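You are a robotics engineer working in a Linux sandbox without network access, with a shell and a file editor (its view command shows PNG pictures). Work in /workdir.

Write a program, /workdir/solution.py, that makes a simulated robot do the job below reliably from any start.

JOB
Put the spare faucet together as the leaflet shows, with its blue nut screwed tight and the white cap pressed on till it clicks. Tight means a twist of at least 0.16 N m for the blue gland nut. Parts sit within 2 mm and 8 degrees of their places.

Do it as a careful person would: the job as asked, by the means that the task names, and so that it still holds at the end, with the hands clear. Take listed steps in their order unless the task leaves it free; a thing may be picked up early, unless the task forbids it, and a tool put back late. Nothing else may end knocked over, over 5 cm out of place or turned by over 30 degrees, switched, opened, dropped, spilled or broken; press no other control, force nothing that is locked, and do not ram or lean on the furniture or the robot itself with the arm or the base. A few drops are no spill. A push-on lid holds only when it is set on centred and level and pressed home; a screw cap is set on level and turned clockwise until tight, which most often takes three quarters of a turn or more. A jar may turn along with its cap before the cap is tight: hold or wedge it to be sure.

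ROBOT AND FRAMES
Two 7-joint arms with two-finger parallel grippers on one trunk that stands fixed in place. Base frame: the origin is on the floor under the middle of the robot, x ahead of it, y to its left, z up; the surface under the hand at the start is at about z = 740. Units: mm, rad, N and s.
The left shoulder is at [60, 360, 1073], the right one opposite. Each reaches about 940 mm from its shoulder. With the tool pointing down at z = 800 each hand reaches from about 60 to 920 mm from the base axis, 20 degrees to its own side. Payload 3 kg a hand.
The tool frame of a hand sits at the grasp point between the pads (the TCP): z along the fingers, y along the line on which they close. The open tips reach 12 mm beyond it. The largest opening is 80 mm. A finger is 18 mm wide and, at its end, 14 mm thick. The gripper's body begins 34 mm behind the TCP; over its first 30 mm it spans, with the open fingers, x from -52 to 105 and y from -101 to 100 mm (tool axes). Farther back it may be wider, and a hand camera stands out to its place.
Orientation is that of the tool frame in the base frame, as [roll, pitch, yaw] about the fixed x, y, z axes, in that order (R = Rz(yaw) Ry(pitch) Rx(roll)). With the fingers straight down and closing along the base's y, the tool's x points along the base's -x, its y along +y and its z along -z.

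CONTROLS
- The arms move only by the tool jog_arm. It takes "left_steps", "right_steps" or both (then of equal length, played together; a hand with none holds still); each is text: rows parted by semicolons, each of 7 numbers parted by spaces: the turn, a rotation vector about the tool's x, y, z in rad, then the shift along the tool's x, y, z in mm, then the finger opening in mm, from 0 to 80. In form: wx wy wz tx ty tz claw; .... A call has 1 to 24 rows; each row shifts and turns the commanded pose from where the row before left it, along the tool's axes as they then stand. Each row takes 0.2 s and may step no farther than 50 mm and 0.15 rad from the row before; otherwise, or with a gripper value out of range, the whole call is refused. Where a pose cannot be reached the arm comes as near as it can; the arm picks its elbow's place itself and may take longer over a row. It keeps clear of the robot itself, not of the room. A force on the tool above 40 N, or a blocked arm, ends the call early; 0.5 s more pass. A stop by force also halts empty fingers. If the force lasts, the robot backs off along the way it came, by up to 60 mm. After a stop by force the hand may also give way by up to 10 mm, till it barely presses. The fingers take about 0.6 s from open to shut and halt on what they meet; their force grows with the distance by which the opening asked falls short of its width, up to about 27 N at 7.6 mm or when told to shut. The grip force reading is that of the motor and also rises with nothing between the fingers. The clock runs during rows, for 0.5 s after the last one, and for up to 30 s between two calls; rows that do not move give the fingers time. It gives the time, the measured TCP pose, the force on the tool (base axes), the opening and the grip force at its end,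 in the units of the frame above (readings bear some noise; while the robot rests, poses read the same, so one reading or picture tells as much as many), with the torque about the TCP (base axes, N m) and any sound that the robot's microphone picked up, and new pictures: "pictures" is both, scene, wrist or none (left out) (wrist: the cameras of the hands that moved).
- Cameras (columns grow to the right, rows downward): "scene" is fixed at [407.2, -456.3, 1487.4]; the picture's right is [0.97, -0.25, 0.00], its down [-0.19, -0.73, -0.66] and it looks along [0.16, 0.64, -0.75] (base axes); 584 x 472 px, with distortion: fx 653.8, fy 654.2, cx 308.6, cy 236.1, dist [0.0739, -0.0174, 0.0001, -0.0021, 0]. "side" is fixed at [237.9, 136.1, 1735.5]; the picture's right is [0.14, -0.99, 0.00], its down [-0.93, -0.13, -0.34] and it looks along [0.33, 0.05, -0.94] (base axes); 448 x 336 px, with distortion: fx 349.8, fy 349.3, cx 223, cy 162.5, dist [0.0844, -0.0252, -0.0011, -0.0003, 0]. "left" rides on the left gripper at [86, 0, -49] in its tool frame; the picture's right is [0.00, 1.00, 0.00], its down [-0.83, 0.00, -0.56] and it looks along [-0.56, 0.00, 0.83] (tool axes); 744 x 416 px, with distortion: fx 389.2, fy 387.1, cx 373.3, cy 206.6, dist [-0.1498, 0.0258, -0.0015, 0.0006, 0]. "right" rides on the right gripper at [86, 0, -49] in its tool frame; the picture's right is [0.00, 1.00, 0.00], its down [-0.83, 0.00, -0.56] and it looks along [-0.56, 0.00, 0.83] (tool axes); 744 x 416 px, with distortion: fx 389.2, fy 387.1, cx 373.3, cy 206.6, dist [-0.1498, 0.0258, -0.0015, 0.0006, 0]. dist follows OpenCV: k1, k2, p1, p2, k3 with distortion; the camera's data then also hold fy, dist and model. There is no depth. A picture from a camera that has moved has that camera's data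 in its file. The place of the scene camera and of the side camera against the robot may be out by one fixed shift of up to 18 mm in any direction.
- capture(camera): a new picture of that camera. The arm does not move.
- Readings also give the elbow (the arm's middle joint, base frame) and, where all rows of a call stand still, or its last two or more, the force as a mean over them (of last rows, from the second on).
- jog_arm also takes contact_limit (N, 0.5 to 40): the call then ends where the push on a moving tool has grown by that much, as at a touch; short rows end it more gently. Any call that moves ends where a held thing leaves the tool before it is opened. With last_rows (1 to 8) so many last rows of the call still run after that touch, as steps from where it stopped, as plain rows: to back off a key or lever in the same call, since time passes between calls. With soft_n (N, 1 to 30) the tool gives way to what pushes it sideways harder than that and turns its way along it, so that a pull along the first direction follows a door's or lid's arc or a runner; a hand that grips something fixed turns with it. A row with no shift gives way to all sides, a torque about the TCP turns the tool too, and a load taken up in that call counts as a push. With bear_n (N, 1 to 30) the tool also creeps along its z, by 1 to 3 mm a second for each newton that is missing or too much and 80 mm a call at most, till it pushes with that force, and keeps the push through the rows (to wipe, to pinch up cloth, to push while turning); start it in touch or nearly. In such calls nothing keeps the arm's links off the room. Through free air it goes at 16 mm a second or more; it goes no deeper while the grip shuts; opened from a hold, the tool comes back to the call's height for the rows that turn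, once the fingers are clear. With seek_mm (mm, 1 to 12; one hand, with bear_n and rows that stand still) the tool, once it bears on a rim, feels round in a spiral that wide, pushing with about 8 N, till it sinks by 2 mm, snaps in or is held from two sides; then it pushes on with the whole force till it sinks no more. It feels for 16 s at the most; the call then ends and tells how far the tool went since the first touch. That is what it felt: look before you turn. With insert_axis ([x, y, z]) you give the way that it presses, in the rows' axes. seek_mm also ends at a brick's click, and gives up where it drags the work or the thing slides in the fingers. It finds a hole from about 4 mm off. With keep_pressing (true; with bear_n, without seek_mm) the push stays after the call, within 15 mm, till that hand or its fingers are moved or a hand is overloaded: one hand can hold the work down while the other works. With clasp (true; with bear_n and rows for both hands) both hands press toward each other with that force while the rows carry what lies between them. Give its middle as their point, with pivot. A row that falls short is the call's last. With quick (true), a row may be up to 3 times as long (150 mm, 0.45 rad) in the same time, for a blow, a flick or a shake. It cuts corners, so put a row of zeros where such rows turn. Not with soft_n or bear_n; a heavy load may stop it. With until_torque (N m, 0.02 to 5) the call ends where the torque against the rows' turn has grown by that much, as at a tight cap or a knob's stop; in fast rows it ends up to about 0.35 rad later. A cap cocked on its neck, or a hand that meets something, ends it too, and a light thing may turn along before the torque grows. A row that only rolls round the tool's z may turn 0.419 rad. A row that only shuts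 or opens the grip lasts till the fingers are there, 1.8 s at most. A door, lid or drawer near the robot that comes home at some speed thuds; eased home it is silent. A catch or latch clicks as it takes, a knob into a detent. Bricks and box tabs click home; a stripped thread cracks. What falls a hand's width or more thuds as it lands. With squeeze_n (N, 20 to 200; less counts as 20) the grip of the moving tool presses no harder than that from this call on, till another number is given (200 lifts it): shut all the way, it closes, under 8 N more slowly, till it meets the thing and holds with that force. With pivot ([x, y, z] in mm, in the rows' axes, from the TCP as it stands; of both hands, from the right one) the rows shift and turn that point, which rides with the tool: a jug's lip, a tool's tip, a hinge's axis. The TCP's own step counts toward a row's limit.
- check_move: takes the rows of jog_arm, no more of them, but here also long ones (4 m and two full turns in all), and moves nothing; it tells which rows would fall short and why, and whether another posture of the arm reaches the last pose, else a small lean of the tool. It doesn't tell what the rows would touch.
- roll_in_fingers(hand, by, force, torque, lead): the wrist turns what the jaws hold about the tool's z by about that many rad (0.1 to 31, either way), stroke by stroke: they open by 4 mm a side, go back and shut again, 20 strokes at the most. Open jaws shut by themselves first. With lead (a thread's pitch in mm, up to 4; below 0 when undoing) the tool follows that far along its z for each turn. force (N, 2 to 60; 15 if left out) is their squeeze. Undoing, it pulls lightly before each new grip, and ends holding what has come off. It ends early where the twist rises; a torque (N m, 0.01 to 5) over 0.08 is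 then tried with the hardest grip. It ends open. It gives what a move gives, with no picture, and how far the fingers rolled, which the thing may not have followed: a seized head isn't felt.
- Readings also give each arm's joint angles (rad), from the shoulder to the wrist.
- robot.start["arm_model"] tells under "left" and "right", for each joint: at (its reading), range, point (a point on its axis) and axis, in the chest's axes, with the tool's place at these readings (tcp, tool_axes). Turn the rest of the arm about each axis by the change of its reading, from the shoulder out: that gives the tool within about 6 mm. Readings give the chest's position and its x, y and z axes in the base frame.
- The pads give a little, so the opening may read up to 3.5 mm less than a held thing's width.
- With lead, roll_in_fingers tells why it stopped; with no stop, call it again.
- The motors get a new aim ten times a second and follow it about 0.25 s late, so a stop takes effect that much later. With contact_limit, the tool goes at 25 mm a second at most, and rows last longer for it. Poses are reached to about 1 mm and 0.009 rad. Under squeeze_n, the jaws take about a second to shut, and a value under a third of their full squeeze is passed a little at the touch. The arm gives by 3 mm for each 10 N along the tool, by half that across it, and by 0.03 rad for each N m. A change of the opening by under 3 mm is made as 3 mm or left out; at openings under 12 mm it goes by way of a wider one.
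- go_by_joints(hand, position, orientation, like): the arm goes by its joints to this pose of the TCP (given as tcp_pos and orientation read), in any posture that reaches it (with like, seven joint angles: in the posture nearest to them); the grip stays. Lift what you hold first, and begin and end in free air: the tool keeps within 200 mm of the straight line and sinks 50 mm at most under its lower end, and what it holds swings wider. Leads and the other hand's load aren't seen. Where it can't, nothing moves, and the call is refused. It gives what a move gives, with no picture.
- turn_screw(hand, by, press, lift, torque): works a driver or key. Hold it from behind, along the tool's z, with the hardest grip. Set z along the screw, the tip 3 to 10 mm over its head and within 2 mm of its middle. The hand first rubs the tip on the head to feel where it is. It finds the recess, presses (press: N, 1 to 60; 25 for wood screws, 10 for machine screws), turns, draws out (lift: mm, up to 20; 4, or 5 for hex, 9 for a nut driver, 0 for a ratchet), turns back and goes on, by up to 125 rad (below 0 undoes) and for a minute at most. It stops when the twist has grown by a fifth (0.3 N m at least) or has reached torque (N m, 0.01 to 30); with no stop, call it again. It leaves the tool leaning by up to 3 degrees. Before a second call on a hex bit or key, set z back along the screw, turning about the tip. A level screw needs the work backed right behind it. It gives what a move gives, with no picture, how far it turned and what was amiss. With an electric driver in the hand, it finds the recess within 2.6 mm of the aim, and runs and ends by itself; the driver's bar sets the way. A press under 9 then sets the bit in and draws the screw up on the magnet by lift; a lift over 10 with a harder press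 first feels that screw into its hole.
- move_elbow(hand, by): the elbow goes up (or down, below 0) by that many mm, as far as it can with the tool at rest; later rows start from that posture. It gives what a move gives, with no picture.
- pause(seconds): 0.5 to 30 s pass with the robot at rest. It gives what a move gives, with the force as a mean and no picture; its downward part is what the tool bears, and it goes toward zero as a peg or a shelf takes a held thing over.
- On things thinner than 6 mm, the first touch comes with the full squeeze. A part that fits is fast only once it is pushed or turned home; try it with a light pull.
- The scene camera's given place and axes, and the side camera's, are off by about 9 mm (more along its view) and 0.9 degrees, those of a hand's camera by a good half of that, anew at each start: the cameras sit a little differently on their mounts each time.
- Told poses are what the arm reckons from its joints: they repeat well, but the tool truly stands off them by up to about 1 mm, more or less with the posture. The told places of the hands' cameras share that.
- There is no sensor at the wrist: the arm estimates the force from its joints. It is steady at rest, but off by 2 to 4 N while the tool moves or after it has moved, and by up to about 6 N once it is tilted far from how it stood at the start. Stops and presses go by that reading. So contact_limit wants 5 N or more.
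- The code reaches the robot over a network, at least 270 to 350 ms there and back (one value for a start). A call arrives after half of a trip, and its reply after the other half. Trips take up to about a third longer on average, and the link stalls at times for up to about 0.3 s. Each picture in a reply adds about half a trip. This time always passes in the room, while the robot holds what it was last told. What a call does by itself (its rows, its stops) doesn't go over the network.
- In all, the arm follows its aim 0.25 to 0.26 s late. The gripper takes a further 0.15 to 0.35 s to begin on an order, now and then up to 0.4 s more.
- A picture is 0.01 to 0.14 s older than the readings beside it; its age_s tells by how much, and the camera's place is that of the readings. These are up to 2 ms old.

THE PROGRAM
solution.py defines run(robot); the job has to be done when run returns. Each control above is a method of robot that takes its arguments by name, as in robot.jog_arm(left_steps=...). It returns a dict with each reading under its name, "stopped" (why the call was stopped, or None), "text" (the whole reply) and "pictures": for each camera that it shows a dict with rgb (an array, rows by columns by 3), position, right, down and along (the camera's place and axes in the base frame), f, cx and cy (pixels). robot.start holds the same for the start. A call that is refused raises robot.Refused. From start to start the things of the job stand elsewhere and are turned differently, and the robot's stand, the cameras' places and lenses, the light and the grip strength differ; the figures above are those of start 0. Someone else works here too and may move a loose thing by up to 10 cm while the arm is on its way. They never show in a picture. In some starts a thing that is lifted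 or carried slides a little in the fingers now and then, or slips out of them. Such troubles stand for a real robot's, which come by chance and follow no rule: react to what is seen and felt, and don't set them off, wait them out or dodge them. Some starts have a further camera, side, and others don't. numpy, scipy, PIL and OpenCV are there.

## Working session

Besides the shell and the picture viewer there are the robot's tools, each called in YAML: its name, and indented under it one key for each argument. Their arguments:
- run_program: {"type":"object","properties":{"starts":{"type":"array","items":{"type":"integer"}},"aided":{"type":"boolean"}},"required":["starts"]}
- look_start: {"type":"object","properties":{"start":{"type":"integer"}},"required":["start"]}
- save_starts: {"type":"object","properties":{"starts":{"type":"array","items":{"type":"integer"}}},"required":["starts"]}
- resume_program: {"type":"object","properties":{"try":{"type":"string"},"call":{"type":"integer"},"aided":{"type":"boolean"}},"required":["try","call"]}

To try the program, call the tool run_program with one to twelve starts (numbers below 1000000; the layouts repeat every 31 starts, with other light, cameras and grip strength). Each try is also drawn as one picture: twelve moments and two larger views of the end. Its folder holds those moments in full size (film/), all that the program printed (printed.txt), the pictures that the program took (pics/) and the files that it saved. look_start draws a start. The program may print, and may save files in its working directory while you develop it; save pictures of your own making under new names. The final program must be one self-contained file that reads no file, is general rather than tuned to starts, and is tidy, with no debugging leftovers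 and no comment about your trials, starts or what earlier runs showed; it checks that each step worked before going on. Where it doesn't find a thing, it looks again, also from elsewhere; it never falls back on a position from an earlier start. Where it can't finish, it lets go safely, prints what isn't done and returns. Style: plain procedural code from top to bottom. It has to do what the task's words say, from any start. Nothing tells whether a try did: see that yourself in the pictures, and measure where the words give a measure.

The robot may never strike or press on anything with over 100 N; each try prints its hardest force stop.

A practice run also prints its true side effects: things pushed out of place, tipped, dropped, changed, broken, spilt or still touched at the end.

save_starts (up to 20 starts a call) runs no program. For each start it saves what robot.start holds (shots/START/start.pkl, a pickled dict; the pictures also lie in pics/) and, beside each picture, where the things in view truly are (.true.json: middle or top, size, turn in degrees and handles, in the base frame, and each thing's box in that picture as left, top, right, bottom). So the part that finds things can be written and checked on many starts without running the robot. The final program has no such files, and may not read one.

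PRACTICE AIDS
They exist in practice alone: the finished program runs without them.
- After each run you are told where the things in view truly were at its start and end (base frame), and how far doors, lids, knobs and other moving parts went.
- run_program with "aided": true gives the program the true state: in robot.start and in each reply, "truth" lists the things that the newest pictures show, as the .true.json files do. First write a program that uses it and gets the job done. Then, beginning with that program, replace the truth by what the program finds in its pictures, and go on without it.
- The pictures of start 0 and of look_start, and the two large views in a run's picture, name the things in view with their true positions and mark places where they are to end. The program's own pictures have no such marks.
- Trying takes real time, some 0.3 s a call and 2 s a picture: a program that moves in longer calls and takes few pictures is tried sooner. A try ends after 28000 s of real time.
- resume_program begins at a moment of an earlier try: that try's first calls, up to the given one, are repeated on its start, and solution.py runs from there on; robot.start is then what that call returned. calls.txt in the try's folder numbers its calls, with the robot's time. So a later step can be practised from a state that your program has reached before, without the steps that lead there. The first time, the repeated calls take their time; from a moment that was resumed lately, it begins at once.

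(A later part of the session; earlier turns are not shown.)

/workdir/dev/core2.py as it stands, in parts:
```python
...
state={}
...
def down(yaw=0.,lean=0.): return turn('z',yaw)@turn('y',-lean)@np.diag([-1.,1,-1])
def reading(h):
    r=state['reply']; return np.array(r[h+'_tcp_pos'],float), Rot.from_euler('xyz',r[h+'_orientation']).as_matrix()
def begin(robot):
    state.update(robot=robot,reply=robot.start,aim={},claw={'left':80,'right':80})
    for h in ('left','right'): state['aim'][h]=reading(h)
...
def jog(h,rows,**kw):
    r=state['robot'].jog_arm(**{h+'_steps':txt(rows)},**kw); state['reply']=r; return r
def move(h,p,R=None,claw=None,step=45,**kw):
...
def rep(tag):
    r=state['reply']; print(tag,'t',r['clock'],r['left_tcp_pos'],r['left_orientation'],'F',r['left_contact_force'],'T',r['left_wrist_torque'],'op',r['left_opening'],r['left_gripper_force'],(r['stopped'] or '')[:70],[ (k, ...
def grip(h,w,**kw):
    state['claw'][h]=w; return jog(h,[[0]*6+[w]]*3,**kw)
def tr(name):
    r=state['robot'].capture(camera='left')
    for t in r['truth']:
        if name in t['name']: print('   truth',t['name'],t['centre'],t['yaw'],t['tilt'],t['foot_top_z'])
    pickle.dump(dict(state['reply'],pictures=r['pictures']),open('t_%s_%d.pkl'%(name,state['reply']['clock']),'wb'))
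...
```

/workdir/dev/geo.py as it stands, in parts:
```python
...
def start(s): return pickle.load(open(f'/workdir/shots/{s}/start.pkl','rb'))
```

```bash
cd /workdir; ls; ls dev runs; cat dev/core2.py
```

```text
dev
pics
runs
shots
solution.py
start0
dev:
core1.py
core2.py
fit1.py
geo.py
lib0.py
m.png
m1.png
m2.png
mont.py
show.py
summ.py

runs:
003_start14
004_start2
005_start2
006_start2
007_start100
007_start101
007_start102
007_start103
007_start104
007_start105
007_start106
007_start107
007_start108
007_start109
007_start110
007_start111
008_start112
008_start116
008_start117
008_start118
008_start119
008_start93
009_start109
009_start117
009_start119
009_start2
010_start20
011_start20
import numpy as np, cv2, pickle
from scipy.spatial.transform import Rotation as Rot
from scipy.optimize import least_squares
TABLE=740.0; RIM=845.0
state={}
def turn(axis,deg): return Rot.from_euler(axis,deg,degrees=True).as_matrix()
def down(yaw=0.,lean=0.): return turn('z',yaw)@turn('y',-lean)@np.diag([-1.,1,-1])
def reading(h):
    r=state['reply']; return np.array(r[h+'_tcp_pos'],float), Rot.from_euler('xyz',r[h+'_orientation']).as_matrix()
def begin(robot):
    state.update(robot=robot,reply=robot.start,aim={},claw={'left':80,'right':80})
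    for h in ('left','right'): state['aim'][h]=reading(h)
def rows_to(p0,R0,p1,R1,claw,step=45,astep=0.14):
    w=Rot.from_matrix(R0.T@R1).as_rotvec()
    n=max(1,int(np.ceil(np.linalg.norm(p1-p0)/step)),int(np.ceil(np.linalg.norm(w)/astep)))
    rows=[];R=R0.copy()
    for i in range(n):
        rows.append([*(w/n),*(R.T@(p1-p0)/n),claw]); R=R@Rot.from_rotvec(w/n).as_matrix()
    return rows
def txt(rows): return '; '.join(' '.join(f'{v:.5f}' for v in r) for r in rows)
def jog(h,rows,**kw):
    r=state['robot'].jog_arm(**{h+'_steps':txt(rows)},**kw); state['reply']=r; return r
def move(h,p,R=None,claw=None,step=45,**kw):
    p0,R0=state['aim'][h]; p=np.array(p,float)
    if R is None: R=R0
    if claw is not None: state['claw'][h]=claw
    rows=rows_to(p0,R0,p,R,state['claw'][h],step)
    while rows:
        r=jog(h,rows[:24],**kw); rows=rows[24:]
        if r['stopped']: break
    p1,R1=reading(h)
    if r['stopped'] or np.linalg.norm(p1-p)>2.5:
        print('  move short',h,np.round(p,1),np.round(p1-p,1),r['stopped']); state['aim'][h]=(p1,R1)
    else: state['aim'][h]=(p,R)
    return r
CAM=np.array([86,0,-49.]); ALONG=np.array([-0.5626,0,0.8267])
def view_pose(target,dist,R): return np.array(target,float)-R@(ALONG*dist+CAM)
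def shoot(h,name=None):
    p=state['robot'].capture(camera=h)['pictures'][h]
    if name: pickle.dump(dict(state['reply'],pictures={h:p}),open(name+'.pkl','wb'))
    return cam_of(p)
def cam_of(p):
    R=np.column_stack([p['right'],p['down'],p['along']]); u,_,vt=np.linalg.svd(R)
    return dict(pos=np.array(p['position'],float),R=u@vt,K=np.array([p['f'],p['fy'],p['cx'],p['cy']]),dist=np.array(p['dist'],float),rgb=p['rgb'])
def project(c,P):
    q=(np.asarray(P,float)-c['pos'])@c['R']; z=np.maximum(q[...,2],1e-3)
    x,y=q[...,0]/z,q[...,1]/z; r2=np.minimum(x*x+y*y,4.0); k1,k2,p1,p2,k3=c['dist']
    k=1+r2*(k1+r2*(k2+r2*k3))
    return np.stack([c['K'][0]*(x*k+2*p1*x*y+p2*(r2+2*x*x))+c['K'][2],c['K'][1]*(y*k+p1*(r2+2*y*y)+2*p2*x*y)+c['K'][3]],-1)
def tones(rgb):
    im=np.log(cv2.GaussianBlur(rgb.astype(np.float32),(0,0),0.7)+6)
    return np.dstack([im[...,1],im[...,0]-im[...,1],im[...,2]-im[...,1]])
def flat(c,img,x0,y0,nx,ny,z,s):
    X,Y=np.meshgrid(x0+s*np.arange(nx),y0+s*np.arange(ny),indexing='ij')
    uv=project(c,np.stack([X,Y,np.full_like(X,z,dtype=float)],-1)).astype(np.float32)
    return cv2.remap(img,uv[...,0],uv[...,1],cv2.INTER_LINEAR)
def ring_kernel(r0,r1,n):
    d=np.hypot(*np.mgrid[-n:n+1,-n:n+1]); k=np.clip(d-r0+.5,0,1)*np.clip(r1-d+.5,0,1); return (k/k.sum()).astype(np.float32)
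def bore_score(c,x0=560,y0=-60,nx=340,ny=360,s=1.0,z=RIM):
    t=flat(c,tones(c['rgb']),x0,y0,nx,ny,z,s)
    orange=((t[...,2]<-0.85)|((t[...,1]>0.42)&(t[...,2]<-0.3))).astype(np.float32)
    lum=np.ascontiguousarray(t[...,0]); gx=cv2.Sobel(lum,cv2.CV_32F,0,1)/8/s; gy=cv2.Sobel(lum,cv2.CV_32F,1,0)/8/s
    m=np.hypot(gx,gy)+0.04; gx/=m; gy/=m
    n=int(22/s); I,J=np.mgrid[-n:n+1,-n:n+1]; d=np.hypot(I,J)+1e-6; k=ring_kernel(14.8/s,16.6/s,n)
    edge=cv2.filter2D(gx,-1,(k*I/d).astype(np.float32))+cv2.filter2D(gy,-1,(k*J/d).astype(np.float32))
    sc=edge*cv2.filter2D(orange,-1,ring_kernel(13/s,17.5/s,n))**2
    i,j=np.unravel_index(sc.argmax(),sc.shape)
    return float(sc[i,j]),np.array([x0+s*i,y0+s*j,z])
def sample(img,uv): return cv2.remap(img,uv[...,0].astype(np.float32),uv[...,1].astype(np.float32),cv2.INTER_CUBIC,borderMode=cv2.BORDER_REPLICATE)
def find_edges(c,P,T,out,mix,reach):
    """P points on edge, T tangents, out: direction across; mix: (N,3) channel weights rising along out"""
    uv=project(c,P); t=project(c,P+0.1*T)-uv; t/=np.linalg.norm(t,axis=1)[:,None]
    n=np.c_[t[:,1],-t[:,0]]; n*=np.sign(np.sum(n*(project(c,P+0.1*out)-uv),1))[:,None]
    s=np.arange(-reach-2,reach+2.01,0.5)
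    img=c.setdefault('soft',cv2.GaussianBlur(c['rgb'].astype(np.float32),(0,0),0.6))
    prof=sum(sample(img,uv[:,None]+n[:,None]*s[None,:,None]+k*t[:,None]) for k in (-1,0,1))/3
    prof=np.einsum('nsc,nc->ns',prof,mix)
    g=(prof[:,3:]-prof[:,:-3])/1.5; sm=(s[3:]+s[:-3])/2
    k=1+np.argmax(g[:,1:-1],1); i=np.arange(len(P)); a,b,d=g[i,k-1],g[i,k],g[i,k+1]
    off=sm[k]+0.5*np.clip(0.5*(a-d)/np.minimum(a-2*b+d,-1e-6),-1,1)
    h,w=c['rgb'].shape[:2]; ok=(b>=a)&(b>=d)&(b>1.5)&(uv[:,0]>3)&(uv[:,0]<w-4)&(uv[:,1]>3)&(uv[:,1]<h-4)
    return uv+n*off[:,None],n,np.where(ok,np.clip(b/6,0,1),0)
def arc(centre,r,a0,half,n):
    a=a0+np.radians(np.linspace(-half,half,n)); e=np.c_[np.cos(a),np.sin(a),0*a]
    return centre+r*e,np.c_[-e[:,1],e[:,0],0*a],e
def rim_model(c,b,ro=17.05,ri=15.5):
    d=b-c['pos']; a=np.arctan2(d[1],d[0])
    A=arc(b,ro,a,75,40); B=arc(b,ri,a+np.pi,75,40)
    return [np.vstack(x) for x in zip(A,B)]+[np.vstack([np.tile([-.6,0,.6],(40,1)),np.tile([.6,.4,0],(40,1))])]
def remount(c,x):
    return dict(c,pos=c['pos']+c['R']@x[:3],R=c['R']@Rot.from_rotvec(x[3:6]).as_matrix())
def rim_search(c,b,span=14):
    """coarse: slide the arcs over the rectified picture"""
    s=0.5; n=int(20/s); N=int(span/s)+n
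    im=cv2.GaussianBlur(flat(c,c['rgb'].astype(np.float32),b[0]-N*s,b[1]-N*s,2*N+1,2*N+1,b[2],s),(0,0),1.2)
    P,T,out,mix=rim_model(c,b); g=[cv2.Sobel(im,cv2.CV_32F,0,1)/8,cv2.Sobel(im,cv2.CV_32F,1,0)/8]
    sc=0; m=2*(N-n)+1
    for p,e,w in zip(P,out,mix):
        i,j=np.round((p-b)[:2]/s).astype(int)+n
        v=(g[0][i:i+m,j:j+m]*e[0]+g[1][i:i+m,j:j+m]*e[1])@w
        sc=sc+np.tanh(v/4)
    i,j=np.unravel_index(sc.argmax(),sc.shape)
    return b+np.array([i-(N-n),j-(N-n),0])*s, sc[i,j]/len(P)
def observe(c,b,**kw):
    b,sc=rim_search(c,b)
    for reach in (4,2.5,2):
        P,T,out,mix=rim_model(c,b,**kw); uv,n,w=find_edges(c,P,T,out,mix,reach); rel=P-b
        res=least_squares(lambda x:w*np.sum((project(c,x+rel)-uv)*n,1),b,loss='cauchy',f_scale=0.5); b=res.x
    return dict(c=c,rel=rel,out=out,uv=uv,n=n,w=w,b=b,sc=sc,rms=np.sqrt(np.mean(res.fun**2)))

def solve_mount(obs,b):
    def f(x):
        r=[o['w']*np.sum((project(remount(o['raw'],x),np.array([x[6],x[7],RIM])+o['rel'])-o['uv'])*o['n'],1) for o in obs]
        return np.concatenate(r+[x[:3]/4*1.5,x[3:6]/0.008*1.5])
    x=least_squares(f,np.r_[np.zeros(6),b[:2]],loss='soft_l1',f_scale=0.5,x_scale=[1,1,1,.01,.01,.01,1,1]).x
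    return x[:6],np.array([x[6],x[7],RIM])
def calibrate():
    move('right',[450,-400,1050],down())
    R=down(0,-12); move('left',view_pose([740,120,RIM],300,R),R)
    raw=shoot('left'); s,b=bore_score(raw); x=np.zeros(6); obs=[]
    for pose in [None,(0,0,110,0),(-20,-50,80,0),(0,0,70,-80),(0,0,70,80),(0,50,60,0),(0,0,40,0)]:
        if pose: move('left',b+pose[:3],down(pose[3])); raw=shoot('left')
        o=observe(remount(raw,x),b); o['raw']=raw; obs.append(o); x,b=solve_mount(obs,b)
    print('mount',np.round(x[:3],2),np.round(np.degrees(x[3:]),2),'bore',np.round(b,2),[round(o['sc'],2) for o in obs])
    state['mount']=x; state['bore']=b; pickle.dump((x,b),open('cal.pkl','wb'))
def rep(tag):
    r=state['reply']; print(tag,'t',r['clock'],r['left_tcp_pos'],r['left_orientation'],'F',r['left_contact_force'],'T',r['left_wrist_torque'],'op',r['left_opening'],r['left_gripper_force'],(r['stopped'] or '')[:70],[ (k,r[k]) for k in r if not k.startswith(('left_','right_','chest','left j')) and k not in('stopped','text','clock','truth','pictures')])
def grip(h,w,**kw):
    state['claw'][h]=w; return jog(h,[[0]*6+[w]]*3,**kw)
def tr(name):
    r=state['robot'].capture(camera='left')
    for t in r['truth']:
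        if name in t['name']: print('   truth',t['name'],t['centre'],t['yaw'],t['tilt'],t['foot_top_z'])
    pickle.dump(dict(state['reply'],pictures=r['pictures']),open('t_%s_%d.pkl'%(name,state['reply']['clock']),'wb'))
def truth(name):
    for cam in ['left','scene','side']:
        try: r=state['robot'].capture(camera=cam)
        except Exception: continue
        for t in r['truth']:
            if name in t['name']: state.setdefault('T',{})[name]=t; return t
    return state['T'][name]
def pick(name,tip,yaw,off=(0,0),claw=45):
    h='left'; z=TABLE+12.25+tip
    c=np.array([t for n,t in state['T0'].items() if name in n][0]['centre'])
    move(h,[*reading(h)[0][:2],920]); move(h,[*c[:2],920],down(yaw),claw=claw)
    while True:
        move(h,[*(c[:2]+off),z+55]); c2=np.array(truth(name)['centre'])
        if np.linalg.norm(c2-c)<3: break
        print('moved',c,c2); c=c2
    shoot(h,name+'_pre')
    move(h,[*(c[:2]+off),z],step=20); grip(h,0); rep(name+' gripped')
    move(h,[*c[:2],920])
```

```bash
cd /workdir; diff dev/core2.py solution.py; tail -n 30 runs/011_start20/calls.txt | cut -c1-260
```

```text
152a153,174
> def run(robot):
>     begin(robot); state['T0']={t['name']:t for t in robot.start['truth']}
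>     calibrate(); b=state['bore']; h='left'
>     for name,tip,yaw in [('strainer',6,0),('seat',5.5,0),('disc',5.5,0),('spindle',26,-90),('packing',5.5,0)]:
>         if name=='spindle': yaw=-97
>         pick(name,tip,yaw)
>         z0=RIM+12.25+tip   # part's foot level with the rim
>         up=25 if name!='packing' else 55
>         move(h,[*b[:2],max(920,z0+up)],down()); move(h,[*b[:2],z0+up]); shoot(h,name+'_hover')
>         move(h,[*b[:2],z0+3],step=5,contact_limit=8)
>         move(h,[*b[:2],RIM+12.25+0.7],step=1,contact_limit=8); rep(' in')
>         grip(h,40)
>         move(h,[*b[:2],930]); tr(name)
>     pick('nut',6,0,claw=60)
>     z0=RIM+12.25+6
>     move(h,[*b[:2],z0+60],down(60)); shoot(h,'nut_hover')
>     move(h,[*b[:2],z0+3],step=3,contact_limit=8); rep('near'); tr('nut')
>     move(h,[*b[:2],z0-15],step=1,contact_limit=8); rep('on'); tr('nut')
>     for i in range(6):
>         jog(h,[[0,0,0.1,0,0,0,0]]*4,bear_n=5,until_torque=0.25); rep('turn'); tr('nut')
>         if state['reply']['stopped']: break
>     tr('spindle'); tr('packing')
98 153.6 s jog_arm
99 154.0 s capture
100 155.2 s jog_arm
101 157.0 s jog_arm
102 158.4 s jog_arm
103 158.8 s capture
104 159.3 s capture
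105 160.9 s jog_arm
106 162.8 s jog_arm
107 164.5 s jog_arm
108 167.0 s jog_arm
109 167.5 s capture
110 172.3 s jog_arm
111 172.7 s capture
112 175.3 s jog_arm
113 175.7 s capture
114 177.5 s jog_arm
115 177.8 s capture
116 180.0 s jog_arm
117 180.4 s capture
118 182.6 s jog_arm
119 183.0 s capture
120 184.8 s jog_arm
121 185.2 s capture
122 187.0 s jog_arm
123 187.4 s capture
124 189.2 s jog_arm
125 189.6 s capture
126 190.1 s capture
127 190.6 s capture
```

```bash
cd /workdir; tail -n 22 runs/011_start20/printed.txt | cut -c1-330; ls runs/011_start20; python -c "
import pickle,json
print(pickle.load(open('runs/011_start20/cal.pkl','rb')))
d=pickle.load(open('shots/20/start.pkl','rb')); print(d.keys()); print(d['text'][:1500])
"; ls shots/20 shots/20/pics; python -c "
import json
for t in json.load(open('/workdir/shots/20/pics/000_scene.true.json')): print(t)
"
```

```text
 in t 150.1 [670.4, 119.4, 859.3] [3.141, 0.005, -3.138] F [0.2, 5.7, 5.2] T [-0.15, 0.16, 0.04] op 26.3 22.9  []
   truth red packing ring [670.0, 120.0, 841.0] 75.0 0 [836.0, 847.0]
nut gripped t 162.8 [541.3, 175.1, 757.2] [-3.142, 0.0, -3.138] F [1.8, 0.2, 1.7] T [0.01, 0.3, 0.04] op 43.7 23.0  []
near t 172.3 [669.5, 118.7, 864.9] [-3.136, -0.002, -2.093] F [0.7, 1.3, 1.4] T [-0.18, 0.0, 0.05] op 43.7 22.8  []
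   truth blue gland nut [670.0, 120.0, 856.0] -79.0 0 [848.0, 865.0]
  move short left [670.1 119.8 848.2] [-0.8 -0.8 10.8] stopped in row 8 (left hand): the force on the tool changed by as much as was asked; the commanded pose now lies on the row's line, as far along as the tool got
on t 175.3 [669.3, 119.0, 859.0] [-3.138, -0.002, -2.093] F [0.7, 1.6, 0.3] T [-0.04, 0.08, 0.18] op 43.4 22.7 stopped in row 8 (left hand): the force on the tool changed by as much [('stopped in row 8 (left hand)', "the force on the tool changed by as much as was asked; the commanded pose now lies on the row's line, as far alon
   truth blue gland nut [670.0, 120.0, 850.0] -78.0 0 [841.0, 858.0]
turn t 177.5 [669.0, 119.3, 858.8] [-3.14, -0.002, -2.491] F [-4.6, 4.1, 6.2] T [-0.3, 0.05, 0.04] op 43.4 22.8  []
   truth blue gland nut [670.0, 120.0, 850.0] -100.0 0 [841.0, 858.0]
turn t 180.0 [668.7, 119.9, 858.5] [-3.138, -0.004, -2.892] F [-4.0, 4.8, 4.8] T [-0.1, 0.11, 0.01] op 43.4 22.6  []
   truth blue gland nut [670.0, 120.0, 850.0] -123.0 0 [841.0, 858.0]
turn t 182.6 [668.6, 120.3, 858.5] [-3.137, -0.004, 2.993] F [-3.3, 4.9, 3.1] T [-0.26, 0.0, 0.16] op 43.4 22.6  []
   truth blue gland nut [670.0, 120.0, 850.0] -146.0 0 [841.0, 858.0]
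turn t 184.8 [669.1, 120.6, 858.5] [-3.138, 0.0, 2.595] F [-3.1, 7.1, 5.7] T [-0.15, 0.15, 0.07] op 43.2 21.7  []
   truth blue gland nut [670.0, 120.0, 849.0] -168.0 0 [841.0, 858.0]
turn t 187.0 [669.5, 121.0, 858.3] [-3.138, 0.0, 2.194] F [-3.0, 6.0, 3.7] T [-0.27, -0.12, 0.0] op 43.2 22.1  []
   truth blue gland nut [670.0, 120.0, 849.0] 170.0 0 [841.0, 858.0]
turn t 189.2 [670.0, 121.2, 858.2] [-3.136, 0.002, 1.792] F [-3.6, 6.0, 6.3] T [-0.12, 0.08, 0.01] op 43.2 21.9  []
   truth blue gland nut [670.0, 120.0, 849.0] 147.0 0 [841.0, 858.0]
   truth brass spindle [670.0, 120.0, 854.0] 175.0 0 [828.0, 881.0]
   truth red packing ring [670.0, 120.0, 841.0] 75.0 0 [836.0, 847.0]
cal.pkl
calls.txt
disc_hover.pkl
disc_pre.pkl
film
film.png
nut_hover.pkl
nut_pre.pkl
packing_hover.pkl
packing_pre.pkl
pics
printed.txt
seat_hover.pkl
seat_pre.pkl
solution.py
spindle_hover.pkl
spindle_pre.pkl
strainer_hover.pkl
strainer_pre.pkl
t_disc_96.pkl
t_nut_172.pkl
t_nut_175.pkl
t_nut_177.pkl
t_nut_180.pkl
t_nut_182.pkl
t_nut_184.pkl
t_nut_187.pkl
t_nut_189.pkl
t_packing_153.pkl
t_packing_189.pkl
t_seat_74.pkl
t_spindle_125.pkl
t_spindle_189.pkl
t_strainer_47.pkl
(array([ 1.18946252e+00, -6.10709719e+00, -1.64885635e-01,  1.00368073e-03,
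       -3.48630118e-03, -4.38419472e-03]), array([670.09268456, 119.84181708, 845.        ]))
dict_keys(['stopped', 'text', 'clock', 'left_tcp_pos', 'left_orientation', 'left_contact_force', 'left_wrist_torque', 'left_opening', 'left_gripper_force', 'left_joint angles', 'left_elbow', 'right_tcp_pos', 'right_orientation', 'right_contact_force', 'right_wrist_torque', 'right_opening', 'right_gripper_force', 'right_joint angles', 'right_elbow', 'chest position', 'chest axes', 'pictures', 'arm_model'])
clock: 0.0
left_tcp_pos: [394.5, 387.6, 1035.9]
left_orientation: [-3.141, 0.0, -3.142]
left_contact_force: [0.0, 0.0, 0.0]
left_wrist_torque: [0.0, 0.0, 0.0]
left_opening: 80.1
left_gripper_force: 0.0
left_joint angles: [-0.131, -0.639, 0.047, 2.766, 0.033, 1.014, -0.11]
left_elbow: [-61.1, 340.2, 1375.9]
right_tcp_pos: [611.7, -9.9, 1124.6]
right_orientation: [-3.141, 0.0, -3.142]
right_contact_force: [0.0, 0.0, 0.0]
right_wrist_torque: [0.0, 0.0, 0.0]
right_opening: 80.1
right_gripper_force: 0.0
right_joint angles: [0.496, 0.304, 0.082, 1.527, -0.024, 1.311, 0.581]
right_elbow: [208.9, -272.1, 1350.0]
chest position: [0.1, -0.0, 1073.0]
chest axes: [[1.0, 0.0, 0.0], [0.0, 1.0, 0.0], [0.0, 0.0, 1.0]]
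shots/20:
pics
start.pkl

shots/20/pics:
000_left.json
000_left.png
000_left.true.json
000_right.json
000_right.png
000_right.true.json
000_scene.json
000_scene.png
000_scene.true.json
000_side.json
000_side.png
000_side.true.json
time_s
things
```

```bash
cd /workdir; cat dev/core2.py > solution.py; cat >> solution.py <<'EOF'
def run(robot):
    begin(robot); h='left'; state['claw'][h]=0
    b=np.array([670.09,119.84,845])
    tot=0
    for stroke in range(4):
        grip(h,60); p,R=reading(h); state['aim'][h]=(p,R)
        move(h,[*b[:2],p[2]],down(90)); rep('back')
        grip(h,0); rep('regrip')
        for i in range(7):
            jog(h,[[0,0,0.1,0,0,0,0]]*4,bear_n=4,until_torque=0.3); rep('turn'); tr('nut')
            if state['reply']['stopped']: break
        if state['reply']['stopped']: break
    r=robot.pause(seconds=1); state['reply']=r; rep('pause')
    tr('spindle'); tr('packing')
EOF
```

```text
(no output)
```

resume_program:
  try: "011_start20"
  call: 124
  aided: true

```text
start 20: the program ran to its end; ended at 292 s after 71 calls; force stops 0; side effects: tp nut is still touched; picture: runs/012_start20/film.png
truly, at the start (base frame, mm): steel strainer cup middle [531.0, 262.0, 746.0], turned 80.0 degrees; black seat ring middle [568.0, 22.0, 745.0], turned 43.0 degrees; white valve disc middle [608.0, 308.0, 745.0], turned -159.0 degrees; brass spindle middle [654.0, 245.0, 766.0], turned 83.0 degrees; red packing ring middle [758.0, 361.0, 745.0], turned 70.0 degrees; blue faucet lever middle [471.0, -68.0, 746.0], turned -19.0 degrees; blue gland nut middle [542.0, 177.0, 748.0], turned -139.0 degrees; white lever cap middle [466.0, 157.0, 746.0], turned 153.0 degrees
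truly, at the end (base frame, mm): steel strainer cup middle [670.0, 120.0, 800.0], turned 76.0 degrees; black seat ring middle [670.0, 120.0, 811.0], turned 37.0 degrees; white valve disc middle [670.0, 120.0, 822.0], turned -159.0 degrees; brass spindle middle [670.0, 120.0, 854.0], turned 175.0 degrees; red packing ring middle [670.0, 120.0, 841.0], turned 75.0 degrees; blue faucet lever middle [471.0, -68.0, 746.0], turned -19.0 degrees; blue gland nut middle [670.0, 120.0, 846.0], turned -85.0 degrees; white lever cap middle [466.0, 157.0, 746.0], turned 153.0 degrees; faucet leaflet middle [908.0, 195.0, 873.0], turned -95.0 degrees; fan wheel middle [570.0, -410.0, 761.0], turned -90.0 degrees; blower side plate middle [737.0, -409.0, 765.0], turned -70.0 degrees; blue blower case middle [687.0, -645.0, 770.0], turned -90.0 degrees
.07, -0.07] op 44.2 23.2  []
   truth blue gland nut [670.0, 120.0, 847.0] 110.0 0 [838.0, 855.0]
turn t 258.9 [674.1, 118.3, 855.6] [-3.14, 0.01, 2.716] F [-1.4, 16.7, 2.0] T [0.08, 0.25, -0.02] op 43.2 23.1  []
   truth blue gland nut [670.0, 120.0, 847.0] 81.0 0 [838.0, 855.0]
turn t 261.0 [673.1, 116.9, 855.5] [-3.14, 0.009, 2.316] F [0.3, 16.0, 3.5] T [-0.19, 0.61, 0.11] op 43.2 22.8  []
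   truth blue gland nut [670.0, 120.0, 847.0] 58.0 0 [838.0, 855.0]
turn t 263.2 [671.6, 116.1, 855.1] [-3.142, 0.007, 1.916] F [-8.2, 14.8, 3.7] T [-0.03, 0.24, 0.1] op 43.2 23.1  []
   truth blue gland nut [670.0, 120.0, 847.0] 35.0 0 [838.0, 855.0]
  move short left [670.1 119.8 855.1] [ 1.1 -7.1 -0.2] None
back t 270.6 [671.2, 112.7, 854.9] [-3.136, -0.009, -1.576] F [0.4, 1.5, -0.7] T [-0.23, 0.07, 0.24] op 60.1 0.0  []
regrip t 272.5 [670.0, 112.7, 854.8] [3.142, -0.007, -1.581] F [-3.3, 0.8, 1.2] T [-0.13, 0.1, 0.28] op 44.5 23.2  []
turn t 274.2 [667.2, 113.1, 854.6] [-3.138, -0.007, -1.976] F [-13.7, 4.1, 6.0] T [-0.1, 0.32, 0.14] op 44.5 23.2  []
   truth blue gland nut [670.0, 120.0, 847.0] 66.0 0 [838.0, 855.0]
turn t 276.4 [665.0, 115.1, 854.4] [3.138, -0.009, -2.372] F [-20.6, 8.4, 6.1] T [-0.04, 0.19, 0.3] op 44.5 23.2  []
   truth blue gland nut [670.0, 120.0, 847.0] 43.0 0 [838.0, 855.0]
turn t 278.6 [668.2, 119.4, 854.2] [3.138, -0.003, -2.77] F [-11.8, 14.9, 3.4] T [-0.09, 0.39, 0.13] op 43.4 20.3  []
   truth blue gland nut [670.0, 120.0, 846.0] 7.0 0 [838.0, 855.0]
turn t 280.9 [668.3, 120.1, 853.9] [3.138, -0.009, 3.112] F [-13.9, 17.9, 4.7] T [-0.06, 0.17, 0.05] op 43.4 20.6  []
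   truth blue gland nut [670.0, 120.0, 846.0] -17.0 0 [838.0, 855.0]
turn t 283.5 [668.3, 121.0, 853.8] [-3.141, -0.005, 2.712] F [-14.2, 17.7, 2.8] T [-0.1, -0.11, 0.26] op 43.4 20.2  []
   truth blue gland nut [670.0, 120.0, 846.0] -40.0 0 [838.0, 855.0]
turn t 285.7 [668.8, 121.5, 853.6] [-3.141, -0.003, 2.313] F [-9.2, 16.5, 2.5] T [-0.1, 0.12, 0.03] op 43.4 20.2  []
   truth blue gland nut [670.0, 120.0, 846.0] -63.0 0 [837.0, 855.0]
turn t 288.0 [669.8, 121.6, 853.4] [-3.14, -0.002, 1.913] F [-9.8, 17.4, 3.9] T [0.04, 0.1, 0.11] op 43.4 20.6  []
   truth blue gland nut [670.0, 120.0, 846.0] -85.0 0 [837.0, 854.0]
pause t 290.4 [669.8, 121.4, 853.4] [-3.138, -0.002, 1.913] F [-8.3, 16.5, 3.2] T [0.05, 0.19, 0.14] op 43.4 20.0  []
   truth brass spindle [670.0, 120.0, 854.0] 175.0 0 [828.0, 881.0]
   truth red packing ring [670.0, 120.0, 841.0] 75.0 0 [836.0, 847.0]
```

```bash
cd /workdir; cut -c1-200 runs/012_start20/printed.txt | head -70
```

```text
  move short left [670.1 119.8 858. ] [ 0.4 -2.8 -1.5] None
back t 197.0 [670.5, 117.0, 856.5] [-3.14, -0.004, -1.564] F [0.5, 0.2, 0.7] T [-0.03, 0.12, 0.04] op 60.3 0.0  []
regrip t 198.8 [670.1, 117.1, 856.4] [-3.14, -0.002, -1.567] F [0.2, 0.5, 0.6] T [-0.07, 0.07, 0.0] op 44.5 22.7  []
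turn t 200.5 [669.2, 117.1, 856.3] [-3.14, 0.006, -1.97] F [-6.1, 3.2, 5.7] T [-0.08, 0.0, -0.03] op 44.5 22.8  []
   truth blue gland nut [670.0, 120.0, 849.0] 124.0 0 [840.0, 858.0]
turn t 202.6 [667.9, 118.0, 856.1] [-3.142, 0.004, -2.37] F [-9.1, 2.2, 5.1] T [0.02, -0.04, 0.19] op 44.5 23.4  []
   truth blue gland nut [670.0, 120.0, 849.0] 101.0 0 [840.0, 857.0]
turn t 204.8 [667.5, 118.8, 855.9] [3.138, 0.0, -2.766] F [-9.6, 6.3, 4.0] T [-0.05, 0.0, 0.02] op 44.5 23.1  []
   truth blue gland nut [670.0, 120.0, 849.0] 78.0 0 [840.0, 857.0]
turn t 206.9 [667.2, 120.1, 856.1] [3.138, -0.002, 3.114] F [-11.2, 9.9, 6.2] T [-0.15, 0.21, 0.16] op 44.5 23.2  []
   truth blue gland nut [670.0, 120.0, 849.0] 54.0 0 [840.0, 857.0]
turn t 209.2 [667.9, 120.9, 855.9] [3.135, -0.004, 2.716] F [-7.4, 8.8, 1.6] T [-0.04, 0.08, 0.1] op 44.5 22.8  []
   truth blue gland nut [670.0, 120.0, 849.0] 31.0 0 [840.0, 857.0]
turn t 211.3 [668.5, 121.9, 855.7] [3.14, -0.005, 2.314] F [-9.2, 12.1, 5.3] T [-0.13, -0.08, 0.08] op 44.5 22.5  []
   truth blue gland nut [670.0, 120.0, 848.0] 8.0 0 [840.0, 857.0]
turn t 213.6 [669.4, 122.3, 855.2] [3.138, -0.005, 1.911] F [-4.7, 11.3, 3.9] T [0.02, -0.01, 0.15] op 44.5 22.8  []
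   truth blue gland nut [670.0, 120.0, 848.0] -15.0 0 [840.0, 857.0]
  move short left [670.1 119.8 855.2] [ 0.6 -6.2 -0.2] None
back t 221.4 [670.7, 113.6, 855.0] [-3.14, -0.004, -1.566] F [0.0, 2.1, 0.0] T [-0.19, 0.02, 0.03] op 60.3 0.1  []
regrip t 223.3 [670.0, 114.2, 856.2] [3.141, -0.004, -1.569] F [-3.0, 1.6, 3.8] T [-0.3, 0.2, 0.04] op 43.2 23.5  []
turn t 224.9 [667.9, 114.5, 856.0] [3.14, -0.004, -1.968] F [-12.7, 3.3, 5.5] T [-0.09, -0.02, 0.23] op 43.2 22.8  []
   truth blue gland nut [670.0, 120.0, 848.0] -38.0 0 [840.0, 857.0]
turn t 227.1 [665.8, 116.0, 855.7] [3.134, -0.003, -2.367] F [-19.5, 6.9, 8.8] T [0.09, 0.12, 0.18] op 43.2 23.4  []
   truth blue gland nut [670.0, 120.0, 848.0] -61.0 0 [839.0, 857.0]
turn t 229.3 [664.6, 118.0, 855.7] [3.133, -0.011, -2.765] F [-17.6, 8.2, 2.2] T [0.14, 0.37, 0.24] op 43.2 22.9  []
   truth blue gland nut [670.0, 120.0, 848.0] -84.0 0 [839.0, 856.0]
turn t 231.5 [664.4, 120.2, 855.5] [3.135, -0.014, 3.122] F [-21.3, 14.4, 2.8] T [0.17, 0.1, 0.15] op 43.2 22.5  []
   truth blue gland nut [670.0, 120.0, 848.0] -107.0 0 [839.0, 856.0]
turn t 233.7 [665.0, 122.4, 855.4] [3.138, -0.014, 2.716] F [-21.7, 17.0, 4.8] T [0.16, -0.06, 0.14] op 43.2 23.2  []
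   truth blue gland nut [670.0, 120.0, 848.0] -130.0 0 [839.0, 856.0]
turn t 235.9 [666.5, 123.9, 855.1] [-3.138, -0.01, 2.318] F [-17.8, 19.4, 3.0] T [0.06, 0.11, 0.07] op 43.2 22.8  []
   truth blue gland nut [670.0, 120.0, 847.0] -152.0 0 [839.0, 856.0]
turn t 238.1 [668.3, 124.7, 855.1] [-3.136, -0.012, 1.916] F [-12.8, 21.8, 2.8] T [-0.27, -0.04, 0.11] op 43.2 22.9  []
   truth blue gland nut [670.0, 120.0, 847.0] -175.0 0 [839.0, 856.0]
  move short left [670.1 119.8 855.1] [  2.3 -10.4   1.4] None
back t 245.8 [672.4, 109.4, 856.5] [-3.13, -0.014, -1.578] F [-0.4, 1.1, -0.1] T [-0.25, -0.03, -0.02] op 60.3 0.1  []
regrip t 248.2 [670.3, 108.7, 856.3] [-3.136, -0.01, -1.574] F [-5.2, 0.7, 1.3] T [-0.11, 0.12, 0.12] op 42.9 22.3  []
turn t 249.8 [665.7, 108.8, 856.1] [-3.142, -0.012, -1.969] F [-20.9, 3.6, 6.0] T [0.12, 0.19, 0.37] op 42.6 22.3  []
   truth blue gland nut [670.0, 120.0, 848.0] -145.0 0 [839.0, 856.0]
turn t 252.1 [661.6, 111.4, 856.0] [3.136, -0.01, -2.365] F [-31.9, 8.6, 4.8] T [0.18, 0.34, 0.41] op 42.6 22.4  []
   truth blue gland nut [670.0, 120.0, 847.0] -168.0 0 [839.0, 856.0]
turn t 254.3 [664.8, 118.1, 855.8] [3.138, -0.011, -2.763] F [-25.4, 20.4, 2.9] T [-0.02, 0.45, 0.26] op 43.7 23.2  []
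   truth blue gland nut [670.0, 120.0, 847.0] 152.0 0 [839.0, 856.0]
turn t 256.4 [672.2, 119.9, 855.7] [-3.138, 0.003, 3.116] F [-7.8, 19.3, 0.2] T [-0.04, 0.07, -0.07] op 44.2 23.2  []
   truth blue gland nut [670.0, 120.0, 847.0] 110.0 0 [838.0, 855.0]
turn t 258.9 [674.1, 118.3, 855.6] [-3.14, 0.01, 2.716] F [-1.4, 16.7, 2.0] T [0.08, 0.25, -0.02] op 43.2 23.1  []
   truth blue gland nut [670.0, 120.0, 847.0] 81.0 0 [838.0, 855.0]
turn t 261.0 [673.1, 116.9, 855.5] [-3.14, 0.009, 2.316] F [0.3, 16.0, 3.5] T [-0.19, 0.61, 0.11] op 43.2 22.8  []
   truth blue gland nut [670.0, 120.0, 847.0] 58.0 0 [838.0, 855.0]
turn t 263.2 [671.6, 116.1, 855.1] [-3.142, 0.007, 1.916] F [-8.2, 14.8, 3.7] T [-0.03, 0.24, 0.1] op 43.2 23.1  []
   truth blue gland nut [670.0, 120.0, 847.0] 35.0 0 [838.0, 855.0]
  move short left [670.1 119.8 855.1] [ 1.1 -7.1 -0.2] None
back t 270.6 [671.2, 112.7, 854.9] [-3.136, -0.009, -1.576] F [0.4, 1.5, -0.7] T [-0.23, 0.07, 0.24] op 60.1 0.0  []
regrip t 272.5 [670.0, 112.7, 854.8] [3.142, -0.007, -1.581] F [-3.3, 0.8, 1.2] T [-0.13, 0.1, 0.28] op 44.5 23.2  []
turn t 274.2 [667.2, 113.1, 854.6] [-3.138, -0.007, -1.976] F [-13.7, 4.1, 6.0] T [-0.1, 0.32, 0.14] op 44.5 23.2  []
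   truth blue gland nut [670.0, 120.0, 847.0] 66.0 0 [838.0, 855.0]
turn t 276.4 [665.0, 115.1, 854.4] [3.138, -0.009, -2.372] F [-20.6, 8.4, 6.1] T [-0.04, 0.19, 0.3] op 44.5 23.2  []
   truth blue gland nut [670.0, 120.0, 847.0] 43.0 0 [838.0, 855.0]
turn t 278.6 [668.2, 119.4, 854.2] [3.138, -0.003, -2.77] F [-11.8, 14.9, 3.4] T [-0.09, 0.39, 0.13] op 43.4 20.3  []
   truth blue gland nut [670.0, 120.0, 846.0] 7.0 0 [838.0, 855.0]
turn t 280.9 [668.3, 120.1, 853.9] [3.138, -0.009, 3.112] F [-13.9, 17.9, 4.7] T [-0.06, 0.17, 0.05] op 43.4 20.6  []
   truth blue gland nut [670.0, 120.0, 846.0] -17.0 0 [838.0, 855.0]
turn t 283.5 [668.3, 121.0, 853.8] [-3.141, -0.005, 2.712] F [-14.2, 17.7, 2.8] T [-0.1, -0.11, 0.26] op 43.4 20.2  []
   truth blue gland nut [670.0, 120.0, 846.0] -40.0 0 [838.0, 855.0]
turn t 285.7 [668.8, 121.5, 853.6] [-3.141, -0.003, 2.313] F [-9.2, 16.5, 2.5] T [-0.1, 0.12, 0.03] op 43.4 20.2  []
   truth blue gland nut [670.0, 120.0, 846.0] -63.0 0 [837.0, 855.0]
turn t 288.0 [669.8, 121.6, 853.4] [-3.14, -0.002, 1.913] F [-9.8, 17.4, 3.9] T [0.04, 0.1, 0.11] op 43.4 20.6  []
   truth blue gland nut [670.0, 120.0, 846.0] -85.0 0 [837.0, 854.0]
pause t 290.4 [669.8, 121.4, 853.4] [-3.138, -0.002, 1.913] F [-8.3, 16.5, 3.2] T [0.05, 0.19, 0.14] op 43.4 20.0  []
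   truth brass spindle [670.0, 120.0, 854.0] 175.0 0 [828.0, 881.0]
```

```bash
cd /workdir; cat dev/core2.py > solution.py; cat >> solution.py <<'EOF'
def run(robot):
    begin(robot); h='left'; state['claw'][h]=0
    b=np.array([670.09,119.84,845])
    rep('start')
    grip(h,60); rep('opened')
    for i in range(2):
        state['reply']=robot.pause(seconds=0.5); rep('pause')
    p,R=reading(h); state['aim'][h]=(p,R)
    move(h,[*b[:2],p[2]],down(0)); rep('back')
    p,R=reading(h); state['aim'][h]=(p,R)
    move(h,[*b[:2],858.3],down(0)); rep('back')
    for i in range(4):
        r=robot.roll_in_fingers(hand=h,by=8,force=20,torque=0.3,lead=2); state['reply']=r; rep('roll'); tr('nut')
        print(r['text'][:900])
        if 'twist' in r['text'] or 'tight' in r['text']: break
    tr('spindle'); tr('packing')
EOF
```

```text
(no output)
```

resume_program:
  try: "011_start20"
  call: 124
  aided: true

```text
start 20: the program ran to its end; ended at 288 s after 13 calls; force stops 0; side effects: none; picture: runs/013_start20/film.png
truly, at the start (base frame, mm): steel strainer cup middle [531.0, 262.0, 746.0], turned 80.0 degrees; black seat ring middle [568.0, 22.0, 745.0], turned 43.0 degrees; white valve disc middle [608.0, 308.0, 745.0], turned -159.0 degrees; brass spindle middle [654.0, 245.0, 766.0], turned 83.0 degrees; red packing ring middle [758.0, 361.0, 745.0], turned 70.0 degrees; blue faucet lever middle [471.0, -68.0, 746.0], turned -19.0 degrees; blue gland nut middle [542.0, 177.0, 748.0], turned -139.0 degrees; white lever cap middle [466.0, 157.0, 746.0], turned 153.0 degrees
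truly, at the end (base frame, mm): brass spindle middle [670.0, 120.0, 854.0], turned 175.0 degrees; blue faucet lever middle [471.0, -68.0, 746.0], turned -19.0 degrees; blue gland nut middle [670.0, 120.0, 844.0], turned -77.0 degrees; faucet leaflet middle [908.0, 195.0, 873.0], turned -95.0 degrees; fan wheel middle [570.0, -410.0, 761.0], turned -90.0 degrees; blower side plate middle [737.0, -409.0, 765.0], turned -70.0 degrees; blue blower case middle [687.0, -645.0, 770.0], turned -90.0 degrees
147, -0.464, -0.237, 2.59, -0.124, 1.009, 0.0]
right_elbow: [-5.8, -388.9, 1391.2]
chest position: [0.1, -0.0, 1073.0]
chest axes: [[1.0, 0.0, 0.0], [0.0, 1.0, 0.0], [0.0, 0.0, 1.0]]
fingers rolled: 7.994
strokes: 4
roll t 262.3 [670.2, 119.9, 853.2] [-3.138, 0.002, -0.302] F [-0.8, 2.3, 0.7] T [-0.32, 0.02, 0.13] op 67.6 0.1  [('fingers rolled', 7.994), ('strokes', 4)]
   truth blue gland nut [670.0, 120.0, 844.0] -50.0 0 [836.0, 853.0]
clock: 262.3
left_tcp_pos: [670.2, 119.9, 853.2]
left_orientation: [-3.138, 0.002, -0.302]
left_contact_force: [-0.8, 2.3, 0.7]
left_mean force: [-0.81, 2.41, 0.62]
left_wrist_torque: [-0.32, 0.02, 0.13]
left_opening: 67.6
left_gripper_force: 0.1
left_joint angles: [-0.234, 0.75, 0.689, 1.763, -0.614, 0.86, -2.7]
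left_elbow: [327.1, 369.9, 1261.0]
right_tcp_pos: [450.3, -399.4, 1049.1]
right_orientation: [-3.141, 0.0, -3.142]
right_contact_force: [-0.1, 1.7, 0.4]
right_mean force: [-0.1, 1.76, 0.26]
right_wrist_torque: [-0.26, -0.12, -0.08]
right_opening: 80.1
right_gripper_force: 0.0
right_joint angles: [0.147, -0.464, -0.237, 2.59, -0.124, 1.009, 0.0]
right_elbow: [-5.8, -388.9, 1391.2]
chest position: [0.1, -0.0, 1073.0]
chest axes: [[1.0, 0.0, 0.0], [0.0, 1.0, 0.0], [0.0, 0.0, 1.0]]
fingers rolled: 7.994
strokes: 4
roll t 286.1 [670.5, 119.5, 853.3] [-3.141, 0.0, 2.365] F [0.1, 1.5, 1.0] T [-0.11, 0.07, 0.08] op 67.6 0.0 the twist at the wrist rose to the torque asked for [('fingers rolled', 0.209), ('strokes', 2)]
   truth blue gland nut [670.0, 120.0, 844.0] -77.0 0 [835.0, 852.0]
clock: 286.1
left_tcp_pos: [670.5, 119.5, 853.3]
left_orientation: [-3.141, 0.0, 2.365]
left_contact_force: [0.1, 1.5, 1.0]
left_mean force: [0.16, 1.27, 0.96]
left_wrist_torque: [-0.11, 0.07, 0.08]
left_opening: 67.6
left_gripper_force: 0.0
left_joint angles: [0.182, 0.616, 0.211, 1.789, -0.18, 0.756, -0.29]
left_elbow: [301.0, 298.0, 1284.0]
right_tcp_pos: [450.3, -399.4, 1049.1]
right_orientation: [-3.141, 0.0, -3.142]
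right_contact_force: [0.3, 1.6, 0.9]
right_mean force: [0.21, 1.41, 0.92]
right_wrist_torque: [-0.21, 0.06, -0.05]
right_opening: 80.1
right_gripper_force: 0.0
right_joint angles: [0.147, -0.464, -0.236, 2.59, -0.124, 1.009, 0.0]
right_elbow: [-5.8, -388.9, 1391.2]
chest position: [0.1, -0.0, 1073.0]
chest axes: [[1.0, 0.0, 0.0], [0.0, 1.0, 0.0], [0.0, 0.0, 1.0]]
fingers rolled: 0.209
strokes: 2
stopped: the twist at the wrist rose to the torque asked for
   truth brass spindle [670.0, 120.0, 854.0] 175.0 0 [828.0, 881.0]
```

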